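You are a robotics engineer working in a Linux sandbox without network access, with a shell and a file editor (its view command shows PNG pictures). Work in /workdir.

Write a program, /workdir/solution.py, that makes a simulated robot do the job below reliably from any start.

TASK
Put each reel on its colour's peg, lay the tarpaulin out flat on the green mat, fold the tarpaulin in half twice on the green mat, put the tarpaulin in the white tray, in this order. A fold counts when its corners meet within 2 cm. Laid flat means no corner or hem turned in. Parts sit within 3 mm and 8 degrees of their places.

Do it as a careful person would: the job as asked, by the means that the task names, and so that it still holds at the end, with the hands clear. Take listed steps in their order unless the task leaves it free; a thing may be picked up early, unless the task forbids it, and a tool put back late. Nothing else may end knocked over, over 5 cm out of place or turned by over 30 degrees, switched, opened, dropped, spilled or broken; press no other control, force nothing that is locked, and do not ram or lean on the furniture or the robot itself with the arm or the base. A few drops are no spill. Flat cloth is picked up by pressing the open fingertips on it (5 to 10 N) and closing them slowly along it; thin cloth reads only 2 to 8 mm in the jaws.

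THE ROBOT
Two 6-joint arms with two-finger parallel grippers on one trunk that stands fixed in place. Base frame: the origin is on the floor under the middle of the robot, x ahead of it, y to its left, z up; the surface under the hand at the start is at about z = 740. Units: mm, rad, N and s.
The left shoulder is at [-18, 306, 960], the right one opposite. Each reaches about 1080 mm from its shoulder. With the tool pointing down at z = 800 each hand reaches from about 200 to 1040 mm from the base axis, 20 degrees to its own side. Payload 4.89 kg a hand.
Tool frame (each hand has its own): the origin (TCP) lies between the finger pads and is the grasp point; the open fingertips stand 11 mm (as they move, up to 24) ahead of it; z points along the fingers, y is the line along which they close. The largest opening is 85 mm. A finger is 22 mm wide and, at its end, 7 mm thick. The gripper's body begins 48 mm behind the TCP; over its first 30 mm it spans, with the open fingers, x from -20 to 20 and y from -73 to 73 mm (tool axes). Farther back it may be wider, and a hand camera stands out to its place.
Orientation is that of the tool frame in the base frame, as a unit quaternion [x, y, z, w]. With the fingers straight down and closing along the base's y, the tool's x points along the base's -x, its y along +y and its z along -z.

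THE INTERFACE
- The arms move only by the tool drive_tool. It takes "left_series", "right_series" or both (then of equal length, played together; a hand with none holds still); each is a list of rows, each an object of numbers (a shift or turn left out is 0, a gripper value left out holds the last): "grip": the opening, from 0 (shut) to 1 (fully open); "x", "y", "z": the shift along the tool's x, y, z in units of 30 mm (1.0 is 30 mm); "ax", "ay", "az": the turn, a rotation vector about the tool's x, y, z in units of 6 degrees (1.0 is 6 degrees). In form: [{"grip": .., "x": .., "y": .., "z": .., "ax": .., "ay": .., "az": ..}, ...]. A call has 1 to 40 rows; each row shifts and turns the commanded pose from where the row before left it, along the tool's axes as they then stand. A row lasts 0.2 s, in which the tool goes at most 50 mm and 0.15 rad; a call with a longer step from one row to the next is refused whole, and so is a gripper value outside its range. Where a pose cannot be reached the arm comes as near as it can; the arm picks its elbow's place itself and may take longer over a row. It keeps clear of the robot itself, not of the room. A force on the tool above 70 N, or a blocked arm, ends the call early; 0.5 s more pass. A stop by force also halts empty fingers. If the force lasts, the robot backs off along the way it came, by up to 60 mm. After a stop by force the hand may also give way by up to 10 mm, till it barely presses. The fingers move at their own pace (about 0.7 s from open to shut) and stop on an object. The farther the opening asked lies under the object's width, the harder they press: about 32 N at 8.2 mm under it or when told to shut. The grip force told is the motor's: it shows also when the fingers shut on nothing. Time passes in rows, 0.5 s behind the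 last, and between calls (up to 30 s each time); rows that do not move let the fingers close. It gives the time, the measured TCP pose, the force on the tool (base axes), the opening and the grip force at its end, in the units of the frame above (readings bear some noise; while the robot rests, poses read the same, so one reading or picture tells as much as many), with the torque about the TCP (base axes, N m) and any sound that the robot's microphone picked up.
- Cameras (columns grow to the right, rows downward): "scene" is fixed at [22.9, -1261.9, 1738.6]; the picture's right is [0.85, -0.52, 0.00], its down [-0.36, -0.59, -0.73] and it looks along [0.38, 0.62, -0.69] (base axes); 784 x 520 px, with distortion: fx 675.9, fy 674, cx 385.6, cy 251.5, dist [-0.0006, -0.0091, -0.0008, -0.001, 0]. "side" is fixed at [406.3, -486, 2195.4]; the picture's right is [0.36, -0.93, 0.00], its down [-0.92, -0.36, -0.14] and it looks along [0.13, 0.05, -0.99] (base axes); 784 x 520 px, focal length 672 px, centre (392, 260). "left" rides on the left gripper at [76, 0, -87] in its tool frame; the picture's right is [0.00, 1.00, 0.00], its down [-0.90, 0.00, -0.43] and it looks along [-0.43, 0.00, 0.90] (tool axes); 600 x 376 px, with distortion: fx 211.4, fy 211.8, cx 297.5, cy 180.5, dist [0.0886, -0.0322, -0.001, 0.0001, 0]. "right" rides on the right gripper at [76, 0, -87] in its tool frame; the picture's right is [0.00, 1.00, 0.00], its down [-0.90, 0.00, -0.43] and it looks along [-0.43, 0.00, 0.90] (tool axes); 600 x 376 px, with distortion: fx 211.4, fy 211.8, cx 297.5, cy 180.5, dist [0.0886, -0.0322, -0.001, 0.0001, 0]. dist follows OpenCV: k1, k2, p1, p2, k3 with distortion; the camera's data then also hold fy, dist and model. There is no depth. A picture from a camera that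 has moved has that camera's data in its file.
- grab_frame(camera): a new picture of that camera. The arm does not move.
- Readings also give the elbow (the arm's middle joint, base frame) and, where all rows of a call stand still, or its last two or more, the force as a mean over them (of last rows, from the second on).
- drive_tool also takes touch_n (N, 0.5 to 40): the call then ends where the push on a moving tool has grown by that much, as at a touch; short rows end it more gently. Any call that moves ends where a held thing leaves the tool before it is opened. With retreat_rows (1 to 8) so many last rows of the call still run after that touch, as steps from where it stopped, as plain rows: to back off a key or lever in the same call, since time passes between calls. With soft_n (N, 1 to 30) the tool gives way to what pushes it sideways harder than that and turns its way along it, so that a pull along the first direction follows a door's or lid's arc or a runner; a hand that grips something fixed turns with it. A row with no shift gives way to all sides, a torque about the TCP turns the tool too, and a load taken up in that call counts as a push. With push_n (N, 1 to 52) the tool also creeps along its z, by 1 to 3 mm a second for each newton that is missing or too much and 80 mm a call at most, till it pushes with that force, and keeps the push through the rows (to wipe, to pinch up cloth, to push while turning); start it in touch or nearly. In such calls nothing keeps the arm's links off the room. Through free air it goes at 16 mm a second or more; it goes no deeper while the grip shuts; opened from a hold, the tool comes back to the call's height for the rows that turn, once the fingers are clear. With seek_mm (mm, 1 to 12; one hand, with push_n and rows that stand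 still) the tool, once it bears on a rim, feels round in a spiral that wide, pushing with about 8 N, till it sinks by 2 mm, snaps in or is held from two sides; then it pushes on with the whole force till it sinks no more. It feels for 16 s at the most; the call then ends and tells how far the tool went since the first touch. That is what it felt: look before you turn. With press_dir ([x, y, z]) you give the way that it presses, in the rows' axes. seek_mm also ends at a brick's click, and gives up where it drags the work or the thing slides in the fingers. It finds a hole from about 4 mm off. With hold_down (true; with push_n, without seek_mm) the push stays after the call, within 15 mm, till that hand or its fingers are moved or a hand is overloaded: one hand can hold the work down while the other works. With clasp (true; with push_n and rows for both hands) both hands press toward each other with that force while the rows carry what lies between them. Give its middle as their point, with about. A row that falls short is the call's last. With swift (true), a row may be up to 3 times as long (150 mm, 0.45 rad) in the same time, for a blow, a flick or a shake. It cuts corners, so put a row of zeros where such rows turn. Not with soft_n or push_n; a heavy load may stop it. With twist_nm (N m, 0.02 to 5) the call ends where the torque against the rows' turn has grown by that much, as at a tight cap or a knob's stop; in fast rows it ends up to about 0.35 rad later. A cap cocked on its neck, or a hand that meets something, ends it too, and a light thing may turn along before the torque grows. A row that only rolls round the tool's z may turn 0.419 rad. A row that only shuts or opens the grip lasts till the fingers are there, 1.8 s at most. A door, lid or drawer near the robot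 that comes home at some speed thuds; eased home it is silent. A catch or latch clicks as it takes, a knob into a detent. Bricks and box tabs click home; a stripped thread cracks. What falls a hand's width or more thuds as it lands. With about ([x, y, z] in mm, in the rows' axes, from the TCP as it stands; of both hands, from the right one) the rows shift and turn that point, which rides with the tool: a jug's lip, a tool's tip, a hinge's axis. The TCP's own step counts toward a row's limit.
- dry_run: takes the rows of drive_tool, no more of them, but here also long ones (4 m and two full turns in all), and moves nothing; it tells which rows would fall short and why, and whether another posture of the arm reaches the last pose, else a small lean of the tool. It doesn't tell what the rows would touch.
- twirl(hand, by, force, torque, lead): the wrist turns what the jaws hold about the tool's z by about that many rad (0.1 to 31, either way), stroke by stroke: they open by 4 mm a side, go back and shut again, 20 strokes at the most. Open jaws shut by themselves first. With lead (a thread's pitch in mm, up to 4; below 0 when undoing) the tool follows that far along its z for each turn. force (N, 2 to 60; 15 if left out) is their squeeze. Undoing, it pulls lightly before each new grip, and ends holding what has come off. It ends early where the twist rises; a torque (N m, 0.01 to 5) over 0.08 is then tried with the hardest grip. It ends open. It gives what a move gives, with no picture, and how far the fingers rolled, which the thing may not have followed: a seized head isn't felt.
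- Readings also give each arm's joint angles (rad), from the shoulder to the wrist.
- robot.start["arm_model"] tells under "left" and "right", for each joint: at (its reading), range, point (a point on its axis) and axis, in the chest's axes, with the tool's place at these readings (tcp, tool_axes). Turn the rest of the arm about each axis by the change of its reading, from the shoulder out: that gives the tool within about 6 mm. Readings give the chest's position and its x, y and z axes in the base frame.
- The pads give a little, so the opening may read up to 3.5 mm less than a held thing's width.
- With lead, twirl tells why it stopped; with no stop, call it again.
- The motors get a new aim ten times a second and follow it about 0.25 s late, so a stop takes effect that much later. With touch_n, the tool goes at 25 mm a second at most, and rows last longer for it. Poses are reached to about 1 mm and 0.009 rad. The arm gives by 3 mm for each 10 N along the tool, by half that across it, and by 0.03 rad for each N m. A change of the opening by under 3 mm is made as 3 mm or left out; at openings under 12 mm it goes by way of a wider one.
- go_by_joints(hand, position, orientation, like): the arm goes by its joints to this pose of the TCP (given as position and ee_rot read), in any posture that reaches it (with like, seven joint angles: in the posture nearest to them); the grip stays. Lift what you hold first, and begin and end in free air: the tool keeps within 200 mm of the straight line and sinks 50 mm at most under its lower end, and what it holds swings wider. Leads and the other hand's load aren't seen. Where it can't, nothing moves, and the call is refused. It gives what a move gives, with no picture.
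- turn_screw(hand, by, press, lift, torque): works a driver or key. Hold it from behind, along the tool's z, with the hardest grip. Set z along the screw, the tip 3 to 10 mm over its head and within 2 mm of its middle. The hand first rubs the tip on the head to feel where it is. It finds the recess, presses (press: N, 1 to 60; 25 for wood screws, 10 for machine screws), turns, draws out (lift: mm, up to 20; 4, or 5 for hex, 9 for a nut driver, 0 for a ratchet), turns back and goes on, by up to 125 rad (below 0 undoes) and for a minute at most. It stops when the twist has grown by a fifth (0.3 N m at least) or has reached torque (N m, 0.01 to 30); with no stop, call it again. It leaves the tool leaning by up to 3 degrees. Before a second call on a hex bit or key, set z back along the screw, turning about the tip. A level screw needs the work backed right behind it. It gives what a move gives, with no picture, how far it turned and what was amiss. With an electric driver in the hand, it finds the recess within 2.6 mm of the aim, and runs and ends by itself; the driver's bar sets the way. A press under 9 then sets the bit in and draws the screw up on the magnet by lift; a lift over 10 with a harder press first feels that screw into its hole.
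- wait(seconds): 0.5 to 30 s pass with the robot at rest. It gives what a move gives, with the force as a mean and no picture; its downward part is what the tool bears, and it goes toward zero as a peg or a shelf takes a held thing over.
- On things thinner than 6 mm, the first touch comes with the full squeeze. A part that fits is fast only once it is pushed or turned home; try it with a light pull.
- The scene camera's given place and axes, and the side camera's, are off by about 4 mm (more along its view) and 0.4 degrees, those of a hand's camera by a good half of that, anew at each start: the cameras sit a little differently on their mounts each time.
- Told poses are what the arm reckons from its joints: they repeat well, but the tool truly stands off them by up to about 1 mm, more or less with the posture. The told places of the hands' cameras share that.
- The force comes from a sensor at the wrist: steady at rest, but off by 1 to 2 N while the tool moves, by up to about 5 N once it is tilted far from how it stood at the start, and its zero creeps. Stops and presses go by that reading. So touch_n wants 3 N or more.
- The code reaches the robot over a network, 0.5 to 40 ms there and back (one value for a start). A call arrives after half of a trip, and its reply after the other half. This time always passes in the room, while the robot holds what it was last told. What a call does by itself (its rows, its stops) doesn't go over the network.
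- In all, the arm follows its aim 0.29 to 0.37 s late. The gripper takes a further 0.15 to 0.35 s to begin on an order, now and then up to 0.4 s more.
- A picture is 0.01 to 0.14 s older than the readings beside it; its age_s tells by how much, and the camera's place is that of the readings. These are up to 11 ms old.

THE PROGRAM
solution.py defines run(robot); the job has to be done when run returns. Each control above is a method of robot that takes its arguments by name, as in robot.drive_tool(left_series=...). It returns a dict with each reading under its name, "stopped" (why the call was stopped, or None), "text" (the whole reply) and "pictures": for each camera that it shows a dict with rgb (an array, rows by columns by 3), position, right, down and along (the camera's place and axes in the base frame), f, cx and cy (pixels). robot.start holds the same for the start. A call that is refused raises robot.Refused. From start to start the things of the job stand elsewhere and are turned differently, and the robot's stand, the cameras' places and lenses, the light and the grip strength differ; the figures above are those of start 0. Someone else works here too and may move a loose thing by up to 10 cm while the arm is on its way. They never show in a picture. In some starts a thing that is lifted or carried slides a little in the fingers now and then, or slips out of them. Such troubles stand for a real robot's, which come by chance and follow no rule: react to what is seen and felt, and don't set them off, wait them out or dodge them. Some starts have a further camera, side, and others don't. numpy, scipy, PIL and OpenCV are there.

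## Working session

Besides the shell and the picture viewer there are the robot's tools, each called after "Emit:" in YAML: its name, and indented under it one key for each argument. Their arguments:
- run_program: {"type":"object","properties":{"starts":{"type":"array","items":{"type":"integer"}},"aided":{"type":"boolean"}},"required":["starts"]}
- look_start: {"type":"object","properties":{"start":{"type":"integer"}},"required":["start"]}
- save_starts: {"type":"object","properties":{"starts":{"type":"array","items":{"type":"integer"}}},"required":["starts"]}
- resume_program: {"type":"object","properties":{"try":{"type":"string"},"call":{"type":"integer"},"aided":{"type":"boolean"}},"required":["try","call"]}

Start 0 reads:
clock: 0.0
left_position: [554.7, -81.3, 1040.2]
left_ee_rot: [0.0, 1.0, 0.0, 0.0]
left_force: [0.0, 0.0, 0.0]
left_torque: [0.0, 0.0, 0.0]
left_opening: 85.2
left_grasp_force: 0.1
left_joint angles: [0.6, 0.497, 0.0, 1.206, 1.702, 1.571, 0.6]
left_elbow: [222.9, 300.0, 1334.0]
right_position: [467.6, -616.1, 991.6]
right_ee_rot: [0.0, 1.0, 0.0, 0.0]
right_force: [0.0, 0.0, 0.0]
right_torque: [0.0, 0.0, 0.0]
right_opening: 85.2
right_grasp_force: 0.1
right_joint angles: [-0.749, -0.072, 0.0, 2.035, 1.965, 1.571, -0.749]
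right_elbow: [43.1, -393.9, 1384.1]
chest position: [-0.0, -0.2, 960.0]
chest axes: [[1.0, 0.0, 0.0], [0.0, 1.0, 0.0], [0.0, 0.0, 1.0]]
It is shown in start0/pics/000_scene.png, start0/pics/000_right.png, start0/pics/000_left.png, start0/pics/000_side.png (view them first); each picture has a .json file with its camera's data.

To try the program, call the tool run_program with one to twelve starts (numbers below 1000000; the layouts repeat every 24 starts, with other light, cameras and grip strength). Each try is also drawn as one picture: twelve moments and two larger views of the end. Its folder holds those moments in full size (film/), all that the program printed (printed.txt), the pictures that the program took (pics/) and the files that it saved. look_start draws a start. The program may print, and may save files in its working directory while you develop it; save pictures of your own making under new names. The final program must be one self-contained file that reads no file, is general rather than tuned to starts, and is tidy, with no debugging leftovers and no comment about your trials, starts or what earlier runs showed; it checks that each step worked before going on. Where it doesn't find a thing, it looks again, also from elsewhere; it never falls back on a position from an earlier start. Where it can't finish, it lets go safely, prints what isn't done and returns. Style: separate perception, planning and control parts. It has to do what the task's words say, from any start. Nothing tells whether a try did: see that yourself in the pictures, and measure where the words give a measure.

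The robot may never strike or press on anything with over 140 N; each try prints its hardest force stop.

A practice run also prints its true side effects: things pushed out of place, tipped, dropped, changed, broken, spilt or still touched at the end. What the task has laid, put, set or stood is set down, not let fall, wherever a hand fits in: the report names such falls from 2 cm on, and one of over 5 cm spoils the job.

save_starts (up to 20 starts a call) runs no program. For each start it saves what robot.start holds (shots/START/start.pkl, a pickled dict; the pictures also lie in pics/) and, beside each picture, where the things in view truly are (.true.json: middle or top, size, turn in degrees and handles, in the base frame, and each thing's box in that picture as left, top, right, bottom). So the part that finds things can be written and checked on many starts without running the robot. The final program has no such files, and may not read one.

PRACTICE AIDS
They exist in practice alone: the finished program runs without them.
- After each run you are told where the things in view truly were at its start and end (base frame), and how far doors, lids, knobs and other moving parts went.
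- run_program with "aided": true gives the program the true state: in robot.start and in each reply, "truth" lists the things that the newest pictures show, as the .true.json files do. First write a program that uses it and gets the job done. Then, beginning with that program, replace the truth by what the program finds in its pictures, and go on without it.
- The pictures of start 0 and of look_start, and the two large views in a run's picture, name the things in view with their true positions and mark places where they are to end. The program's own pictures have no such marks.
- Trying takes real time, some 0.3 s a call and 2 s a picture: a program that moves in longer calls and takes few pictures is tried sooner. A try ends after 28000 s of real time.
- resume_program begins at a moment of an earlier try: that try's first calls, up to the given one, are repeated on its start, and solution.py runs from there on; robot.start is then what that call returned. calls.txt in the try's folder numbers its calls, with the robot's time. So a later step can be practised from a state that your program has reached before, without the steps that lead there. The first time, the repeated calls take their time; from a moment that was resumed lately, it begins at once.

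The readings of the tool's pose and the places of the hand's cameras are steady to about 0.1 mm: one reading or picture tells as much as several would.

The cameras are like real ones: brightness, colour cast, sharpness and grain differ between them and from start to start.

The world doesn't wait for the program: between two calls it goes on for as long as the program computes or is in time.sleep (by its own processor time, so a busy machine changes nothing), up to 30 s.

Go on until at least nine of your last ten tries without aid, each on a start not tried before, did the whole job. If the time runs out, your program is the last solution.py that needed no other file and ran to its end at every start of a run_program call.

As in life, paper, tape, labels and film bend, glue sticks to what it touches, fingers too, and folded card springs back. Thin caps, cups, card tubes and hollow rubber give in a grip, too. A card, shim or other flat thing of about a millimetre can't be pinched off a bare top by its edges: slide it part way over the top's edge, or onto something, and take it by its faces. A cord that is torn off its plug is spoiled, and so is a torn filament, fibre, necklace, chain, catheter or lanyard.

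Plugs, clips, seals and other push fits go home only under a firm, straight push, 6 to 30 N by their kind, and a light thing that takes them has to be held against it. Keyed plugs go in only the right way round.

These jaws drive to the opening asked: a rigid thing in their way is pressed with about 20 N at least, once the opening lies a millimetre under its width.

```bash
cd /workdir; ls -laR . | head -50; nproc; free -g; python3 -V; python3 -c "import cv2, scipy, numpy; print(cv2.__version__, scipy.__version__, numpy.__version__)"; pip list 2>/dev/null
```

```text
.:
total 16
drwxr-xr-x  4 agent agent 4096 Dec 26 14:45 .
drwxr-xr-x 22 root  root  4096 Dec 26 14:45 ..
drwxr-xr-x  2 agent agent 4096 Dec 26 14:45 pics
drwxr-xr-x  3 agent agent 4096 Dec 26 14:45 start0

./pics:
total 8
drwxr-xr-x 2 agent agent 4096 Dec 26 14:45 .
drwxr-xr-x 4 agent agent 4096 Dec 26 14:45 ..

./start0:
total 12
drwxr-xr-x 3 agent agent 4096 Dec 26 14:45 .
drwxr-xr-x 4 agent agent 4096 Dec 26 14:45 ..
drwxr-xr-x 2 agent agent 4096 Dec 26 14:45 pics

./start0/pics:
total 1604
drwxr-xr-x 2 agent agent   4096 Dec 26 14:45 .
drwxr-xr-x 3 agent agent   4096 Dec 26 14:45 ..
-rw-r--r-- 1 agent agent    272 Jan  1  1970 000_left.json
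-rw-r--r-- 1 agent agent 280215 Jan  1  1970 000_left.png
-rw-r--r-- 1 agent agent    274 Jan  1  1970 000_right.json
-rw-r--r-- 1 agent agent 310707 Jan  1  1970 000_right.png
-rw-r--r-- 1 agent agent    275 Jan  1  1970 000_scene.json
-rw-r--r-- 1 agent agent 463869 Jan  1  1970 000_scene.png
-rw-r--r-- 1 agent agent    196 Jan  1  1970 000_side.json
-rw-r--r-- 1 agent agent 553267 Jan  1  1970 000_side.png
2
               total        used        free      shared  buff/cache   available
Mem:               3           0           3           0           0           3
Swap:              0           0           0
Python 3.13.15
4.12.0 1.16.1 2.3.5
```

View /workdir/start0/pics/000_scene.png

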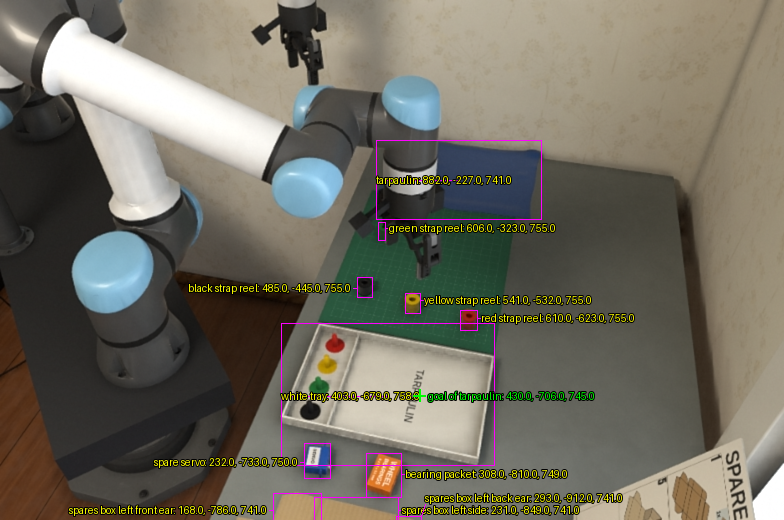

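View /workdir/start0/pics/000_side.png

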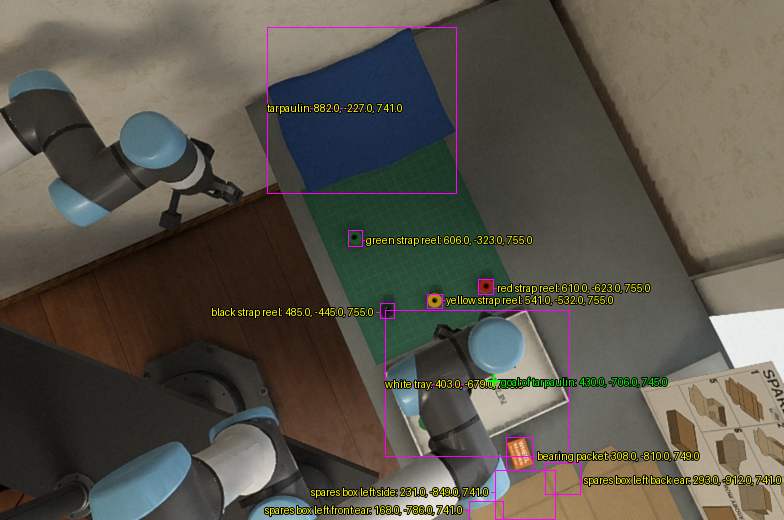

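View /workdir/start0/pics/000_left.png

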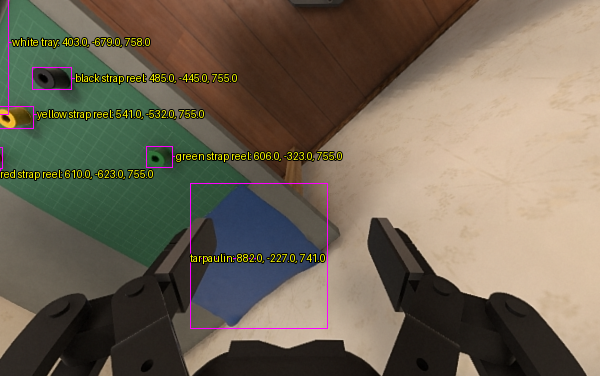

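View /workdir/start0/pics/000_right.png

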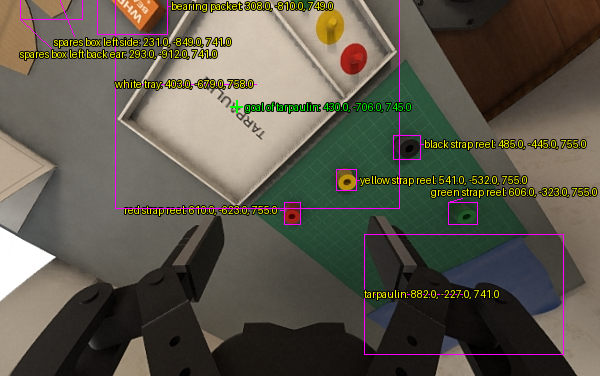

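Emit:
save_starts:
  starts: [0,1,2,3,4,5,6,7,8,9,10,11]

```text
shots/0: start.pkl, pics/000_scene.true.json, pics/000_right.true.json, pics/000_left.true.json, pics/000_side.true.json
shots/1: start.pkl, pics/000_scene.true.json, pics/000_right.true.json, pics/000_left.true.json, pics/000_side.true.json
shots/2: start.pkl, pics/000_scene.true.json, pics/000_right.true.json, pics/000_left.true.json, pics/000_side.true.json
shots/3: start.pkl, pics/000_scene.true.json, pics/000_right.true.json, pics/000_left.true.json, pics/000_side.true.json
shots/4: start.pkl, pics/000_scene.true.json, pics/000_right.true.json, pics/000_left.true.json, pics/000_side.true.json
shots/5: start.pkl, pics/000_scene.true.json, pics/000_right.true.json, pics/000_left.true.json, pics/000_side.true.json
shots/6: start.pkl, pics/000_scene.true.json, pics/000_right.true.json, pics/000_left.true.json, pics/000_side.true.json
shots/7: start.pkl, pics/000_scene.true.json, pics/000_right.true.json, pics/000_left.true.json, pics/000_side.true.json
shots/8: start.pkl, pics/000_scene.true.json, pics/000_right.true.json, pics/000_left.true.json, pics/000_side.true.json
shots/9: start.pkl, pics/000_scene.true.json, pics/000_right.true.json, pics/000_left.true.json, pics/000_side.true.json
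shots/10: start.pkl, pics/000_scene.true.json, pics/000_right.true.json, pics/000_left.true.json, pics/000_side.true.json
shots/11: start.pkl, pics/000_scene.true.json, pics/000_right.true.json, pics/000_left.true.json, pics/000_side.true.json
```

```bash
cd /workdir; cat start0/pics/*.json; ls -R shots | head -40
```

```text
{"position": [479.4, -81.4, 1126.9], "right": [0.0002, 1.0, -0.0012], "down": [0.9016, 0.0003, 0.4324], "along": [0.4324, -0.0011, -0.9016], "f": 211.4, "cx": 297.5, "cy": 180.5, "fy": 211.8, "dist": [0.0886, -0.0322, -0.001, 0.0001, 0], "model": "radial", "age_s": 0.034}{"position": [391.2, -615.2, 1078.8], "right": [0.0006, 1.0, -0.0009], "down": [0.9017, -0.0002, 0.4322], "along": [0.4322, -0.0011, -0.9017], "f": 211.4, "cx": 297.5, "cy": 180.5, "fy": 211.8, "dist": [0.0886, -0.0322, -0.001, 0.0001, 0], "model": "radial", "age_s": 0.017}{"position": [22.9, -1261.9, 1738.6], "right": [0.8538, -0.5205, 0.0], "down": [-0.3572, -0.586, -0.7273], "along": [0.3786, 0.621, -0.6863], "f": 675.9, "cx": 385.6, "cy": 251.5, "fy": 674.0, "dist": [-0.0006, -0.0091, -0.0008, -0.001, 0], "model": "radial", "age_s": 0.035}{"position": [406.3, -486.0, 2195.4], "right": [0.3649, -0.931, 0.0], "down": [-0.9222, -0.3614, -0.1378], "along": [0.1283, 0.0503, -0.9905], "f": 671.6, "cx": 392.0, "cy": 260.0, "age_s": 0.031}shots:
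0
1
10
11
2
3
4
5
6
7
8
9

shots/0:
pics
start.pkl

shots/0/pics:
000_left.json
000_left.png
000_left.true.json
000_right.json
000_right.png
000_right.true.json
000_scene.json
000_scene.png
000_scene.true.json
000_side.json
000_side.png
000_side.true.json

shots/1:
pics
start.pkl

shots/1/pics:
000_left.json
000_left.png
000_left.true.json
```

Emit:
save_starts:
  starts: [12,13,14,15,16,17,18,19,20,21,22,23]

```text
shots/12: start.pkl, pics/000_scene.true.json, pics/000_right.true.json, pics/000_left.true.json, pics/000_side.true.json
shots/13: start.pkl, pics/000_scene.true.json, pics/000_right.true.json, pics/000_left.true.json, pics/000_side.true.json
shots/14: start.pkl, pics/000_scene.true.json, pics/000_right.true.json, pics/000_left.true.json, pics/000_side.true.json
shots/15: start.pkl, pics/000_scene.true.json, pics/000_right.true.json, pics/000_left.true.json, pics/000_side.true.json
shots/16: start.pkl, pics/000_scene.true.json, pics/000_right.true.json, pics/000_left.true.json, pics/000_side.true.json
shots/17: start.pkl, pics/000_scene.true.json, pics/000_right.true.json, pics/000_left.true.json, pics/000_side.true.json
shots/18: start.pkl, pics/000_scene.true.json, pics/000_right.true.json, pics/000_left.true.json, pics/000_side.true.json
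shots/19: start.pkl, pics/000_scene.true.json, pics/000_right.true.json, pics/000_left.true.json, pics/000_side.true.json
shots/20: start.pkl, pics/000_scene.true.json, pics/000_right.true.json, pics/000_left.true.json, pics/000_side.true.json
shots/21: start.pkl, pics/000_scene.true.json, pics/000_right.true.json, pics/000_left.true.json, pics/000_side.true.json
shots/22: start.pkl, pics/000_scene.true.json, pics/000_right.true.json, pics/000_left.true.json, pics/000_side.true.json
shots/23: start.pkl, pics/000_scene.true.json, pics/000_right.true.json, pics/000_left.true.json, pics/000_side.true.json
```

```bash
cd /workdir; cat shots/0/pics/000_scene.true.json; echo; cat shots/0/pics/000_side.true.json; echo; python3 -c "
import pickle,pprint
s=pickle.load(open('shots/0/start.pkl','rb'))
for k,v in s.items():
    if k=='pictures':
        for c,p in v.items(): print(c,{a:(b.shape if hasattr(b,'shape') and a=='rgb' else b) for a,b in p.items()})
    else: print(k,repr(v))
"
```

```text
{"time_s": 0.0, "things": [{"name": "red strap reel", "centre": [610.0, -623.0, 755.0], "size": [29.0, 29.0, 26.0], "yaw": -151.0, "tilt": 0, "foot_top_z": [742.0, 768.0], "box": [460, 310, 477, 330]}, {"name": "yellow strap reel", "centre": [541.0, -532.0, 755.0], "size": [29.0, 29.0, 26.0], "yaw": -167.0, "tilt": 0, "foot_top_z": [742.0, 768.0], "box": [405, 293, 420, 313]}, {"name": "green strap reel", "centre": [606.0, -323.0, 755.0], "size": [29.0, 29.0, 26.0], "yaw": -153.0, "tilt": 0, "foot_top_z": [742.0, 768.0], "box": [378, 222, 385, 240]}, {"name": "black strap reel", "centre": [485.0, -445.0, 755.0], "size": [29.0, 29.0, 26.0], "yaw": 73.0, "tilt": 0, "foot_top_z": [742.0, 768.0], "box": [357, 277, 372, 297]}, {"name": "tarpaulin", "centre": [882.0, -227.0, 741.0], "corners":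 [[856.0, -9.0, 743.0], [664.0, -189.0, 745.0], [917.0, -445.0, 741.0], [1109.0, -261.0, 745.0]], "top_z": 748.0, "own_corners": [[1109.0, -261.0, 745.0], [856.0, -9.0, 743.0], [664.0, -189.0, 745.0], [917.0, -445.0, 741.0]], "lies_open": 1.0, "box": [376, 140, 541, 219]}, {"name": "green mat", "top": [636.0, -438.0, 742.0], "size": [410.0, 330.0], "yaw": -135.0}, {"name": "white tray", "top": [430.0, -706.0, 745.0], "size": [198.0, 242.0], "yaw": -135.0}, {"name": "white tray", "centre": [403.0, -679.0, 758.0], "size": [210.0, 330.0, 36.0], "yaw": -135.0, "tilt": 0, "foot_top_z": [740.0, 776.0], "box": [281, 323, 494, 465]}, {"name": "bearing packet", "centre": [308.0, -810.0, 749.0], "size": [56.0, 38.0, 18.0], "yaw": -141.0, "tilt": 0, "foot_top_z": [740.0, 758.0], "box": [366, 453, 401, 497]}, {"name": "spare servo", "centre": [232.0, -733.0, 750.0], "size": [54.0, 41.0, 20.0], "yaw": -127.0, "tilt": 0, "foot_top_z": [740.0, 760.0], "box": [304, 443, 330, 478]}, {"name": "spares box left side", "centre": [231.0, -849.0, 741.0], "moves": "turns", "axis": [0.71, -0.71, 0.0], "pivot": [212.0, -868.0, 741.0], "now": -0.0, "shut_open": [90.0, 0.0], "box": [314, 497, 398, 522]}, {"name": "spares box left back ear", "centre": [293.0, -912.0, 741.0], "handles": [[301.0, -935.0, 741.0]], "moves": "turns", "axis": [-0.71, -0.71, 0.0], "pivot": [274.0, -891.0, 741.0], "now": 0.0, "shut_open": [90.0, 0.0], "box": [396, 516, 421, 522]}, {"name": "spares box left front ear", "centre": [168.0, -786.0, 741.0], "handles": [[144.0, -778.0, 741.0]], "moves": "turns", "axis": [0.71, 0.71, 0.0], "pivot": [189.0, -807.0, 741.0], "now": -0.0, "shut_open": [90.0, 0.0], "box": [273, 493, 321, 522]}]}
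{"time_s": 0.0, "things": [{"name": "red strap reel", "centre": [610.0, -623.0, 755.0], "size": [29.0, 29.0, 26.0], "yaw": -151.0, "tilt": 0, "foot_top_z": [742.0, 768.0], "box": [478, 279, 493, 294]}, {"name": "yellow strap reel", "centre": [541.0, -532.0, 755.0], "size": [29.0, 29.0, 26.0], "yaw": -167.0, "tilt": 0, "foot_top_z": [742.0, 768.0], "box": [427, 294, 442, 308]}, {"name": "green strap reel", "centre": [606.0, -323.0, 755.0], "size": [29.0, 29.0, 26.0], "yaw": -153.0, "tilt": 0, "foot_top_z": [742.0, 768.0], "box": [348, 230, 362, 246]}, {"name": "black strap reel", "centre": [485.0, -445.0, 755.0], "size": [29.0, 29.0, 26.0], "yaw": 73.0, "tilt": 0, "foot_top_z": [742.0, 768.0], "box": [380, 303, 394, 318]}, {"name": "tarpaulin", "centre": [882.0, -227.0, 741.0], "corners": [[856.0, -9.0, 743.0], [664.0, -189.0, 745.0], [917.0, -445.0, 741.0], [1109.0, -261.0, 745.0]], "top_z": 748.0, "own_corners": [[1109.0, -261.0, 745.0], [856.0, -9.0, 743.0], [664.0, -189.0, 745.0], [917.0, -445.0, 741.0]], "lies_open": 1.0, "box": [267, 27, 456, 193]}, {"name": "green mat", "top": [636.0, -438.0, 742.0], "size": [410.0, 330.0], "yaw": -135.0}, {"name": "white tray", "top": [430.0, -706.0, 745.0], "size": [198.0, 242.0], "yaw": -135.0}, {"name": "white tray", "centre": [403.0, -679.0, 758.0], "size": [210.0, 330.0, 36.0], "yaw": -135.0, "tilt": 0, "foot_top_z": [740.0, 776.0], "box": [385, 310, 569, 456]}, {"name": "bearing packet", "centre": [308.0, -810.0, 749.0], "size": [56.0, 38.0, 18.0], "yaw": -141.0, "tilt": 0, "foot_top_z": [740.0, 758.0], "box": [506, 437, 533, 470]}, {"name": "spare servo", "centre": [232.0, -733.0, 750.0], "size": [54.0, 41.0, 20.0], "yaw": -127.0, "tilt": 0, "foot_top_z": [740.0, 760.0]}, {"name": "spares box left side", "centre": [231.0, -849.0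, 741.0], "moves": "turns", "axis": [0.71, -0.71, 0.0], "pivot": [212.0, -868.0, 741.0], "now": -0.0, "shut_open": [90.0, 0.0], "box": [495, 470, 555, 519]}, {"name": "spares box left back ear", "centre": [293.0, -912.0, 741.0], "handles": [[301.0, -935.0, 741.0]], "moves": "turns", "axis": [-0.71, -0.71, 0.0], "pivot": [274.0, -891.0, 741.0], "now": 0.0, "shut_open": [90.0, 0.0], "box": [545, 463, 580, 494]}, {"name": "spares box left front ear", "centre": [168.0, -786.0, 741.0], "handles": [[144.0, -778.0, 741.0]], "moves": "turns", "axis": [0.71, 0.71, 0.0], "pivot": [189.0, -807.0, 741.0], "now": -0.0, "shut_open": [90.0, 0.0], "box": [469, 501, 503, 520]}]}
stopped None
text 'clock: 0.0\nleft_position: [554.7, -81.3, 1040.2]\nleft_ee_rot: [0.0, 1.0, 0.0, 0.0]\nleft_force: [0.0, 0.0, 0.0]\nleft_torque: [0.0, 0.0, 0.0]\nleft_opening: 85.2\nleft_grasp_force: 0.1\nleft_joint angles: [0.6, 0.497, 0.0, 1.206, 1.702, 1.571, 0.6]\nleft_elbow: [222.9, 300.0, 1334.0]\nright_position: [467.6, -616.1, 991.6]\nright_ee_rot: [0.0, 1.0, 0.0, 0.0]\nright_force: [0.0, 0.0, 0.0]\nright_torque: [0.0, 0.0, 0.0]\nright_opening: 85.2\nright_grasp_force: 0.1\nright_joint angles: [-0.749, -0.072, 0.0, 2.035, 1.965, 1.571, -0.749]\nright_elbow: [43.1, -393.9, 1384.1]\nchest position: [-0.0, -0.2, 960.0]\nchest axes: [[1.0, 0.0, 0.0], [0.0, 1.0, 0.0], [0.0, 0.0, 1.0]]'
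clock 0.0
left_position [554.7, -81.3, 1040.2]
left_ee_rot [0.0, 1.0, 0.0, 0.0]
left_force [0.0, 0.0, 0.0]
left_torque [0.0, 0.0, 0.0]
left_opening 85.2
left_grasp_force 0.1
left_joint angles [0.6, 0.497, 0.0, 1.206, 1.702, 1.571, 0.6]
left_elbow [222.9, 300.0, 1334.0]
right_position [467.6, -616.1, 991.6]
right_ee_rot [0.0, 1.0, 0.0, 0.0]
right_force [0.0, 0.0, 0.0]
right_torque [0.0, 0.0, 0.0]
right_opening 85.2
right_grasp_force 0.1
right_joint angles [-0.749, -0.072, 0.0, 2.035, 1.965, 1.571, -0.749]
right_elbow [43.1, -393.9, 1384.1]
chest position [-0.0, -0.2, 960.0]
chest axes [[1.0, 0.0, 0.0], [0.0, 1.0, 0.0], [0.0, 0.0, 1.0]]
scene {'position': array([   22.9, -1261.9,  1738.6]), 'right': array([ 0.8538, -0.5205,  0.    ]), 'down': array([-0.3572, -0.586 , -0.7273]), 'along': array([ 0.3786,  0.621 , -0.6863]), 'f': 675.9, 'cx': 385.6, 'cy': 251.5, 'fy': 674.0, 'dist': array([-0.0006, -0.0091, -0.0008, -0.001 ,  0.    ]), 'model': 'radial', 'age_s': 0.035, 'rgb': (520, 784, 3)}
right {'position': array([ 391.2, -615.2, 1078.8]), 'right': array([ 6.e-04,  1.e+00, -9.e-04]), 'down': array([ 9.017e-01, -2.000e-04,  4.322e-01]), 'along': array([ 0.4322, -0.0011, -0.9017]), 'f': 211.4, 'cx': 297.5, 'cy': 180.5, 'fy': 211.8, 'dist': array([ 0.0886, -0.0322, -0.001 ,  0.0001,  0.    ]), 'model': 'radial', 'age_s': 0.017, 'rgb': (376, 600, 3)}
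left {'position': array([ 479.4,  -81.4, 1126.9]), 'right': array([ 2.0e-04,  1.0e+00, -1.2e-03]), 'down': array([9.016e-01, 3.000e-04, 4.324e-01]), 'along': array([ 0.4324, -0.0011, -0.9016]), 'f': 211.4, 'cx': 297.5, 'cy': 180.5, 'fy': 211.8, 'dist': array([ 0.0886, -0.0322, -0.001 ,  0.0001,  0.    ]), 'model': 'radial', 'age_s': 0.034, 'rgb': (376, 600, 3)}
side {'position': array([ 406.3, -486. , 2195.4]), 'right': array([ 0.3649, -0.931 ,  0.    ]), 'down': array([-0.9222, -0.3614, -0.1378]), 'along': array([ 0.1283,  0.0503, -0.9905]), 'f': 671.6, 'cx': 392.0, 'cy': 260.0, 'age_s': 0.031, 'rgb': (520, 784, 3)}
arm_model {'left': {'at': [0.60039, 0.49672, 0.0, 1.20532, 1.70222, 1.57062, 0.60022], 'range': [[-2.96706, 2.96706], [-1.65806, 1.95477], [0.0, 0.0], [0.03491, 2.86234], [-1.15192, 4.76475], [-2.96706, 2.96706], [-3.05433, 3.05433]], 'point': [[60.0, 420.0, 0.0], [-18.0, 306.1, 0.0], [-18.0, 306.1, 0.0], [223.1, 299.8, 373.7], [543.8, 80.3, 322.3], [472.1, -24.5, 322.3], [554.6, -81.0, 222.4]], 'axis': [[0.0, 0.0, -1.0], [0.5649, 0.8251, 0.0], [0.0, 0.0, 0.0], [0.5649, 0.8251, 0.0], [-0.5649, -0.8251, 0.0], [0.8251, -0.5649, 0.0002], [-0.0001, 0.0002, 1.0]], 'slides': [False, False, False, False, False, False, False], 'tcp': [554.6, -81.1, 80.3], 'tool_axes': [[-1.0, 0.0001, -0.0001], [0.0001, 1.0, -0.0002], [0.0001, -0.0002, -1.0]]}, 'right': {'at': [-0.74944, -0.07121, 0.0, 2.0354, 1.96454, 1.57062, -0.74927], 'range': [[-2.96706, 2.96706], [-1.65806, 1.95477], [0.0, 0.0], [0.03491, 2.86234], [-1.15192, 4.76475], [-2.96706, 2.96706], [-3.05433, 3.05433]], 'point': [[60.0, -420.0, 0.0], [154.0, -319.0, 0.0], [154.0, -319.0, 0.0], [42.6, -394.3, 423.9], [307.7, -640.9, 273.7], [394.2, -548.0, 273.7], [467.4, -616.1, 173.7]], 'axis': [[0.0, 0.0, 1.0], [0.6812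, 0.7321, 0.0], [0.0, 0.0, 0.0], [0.6812, 0.7321, 0.0], [-0.6812, -0.7321, 0.0], [-0.7321, 0.6812, -0.0004], [0.0004, -0.0002, -1.0]], 'slides': [False, False, False, False, False, False, False], 'tcp': [467.5, -616.1, 31.7], 'tool_axes': [[-1.0, 0.0002, -0.0004], [0.0002, 1.0, -0.0002], [0.0004, -0.0002, -1.0]]}}
```

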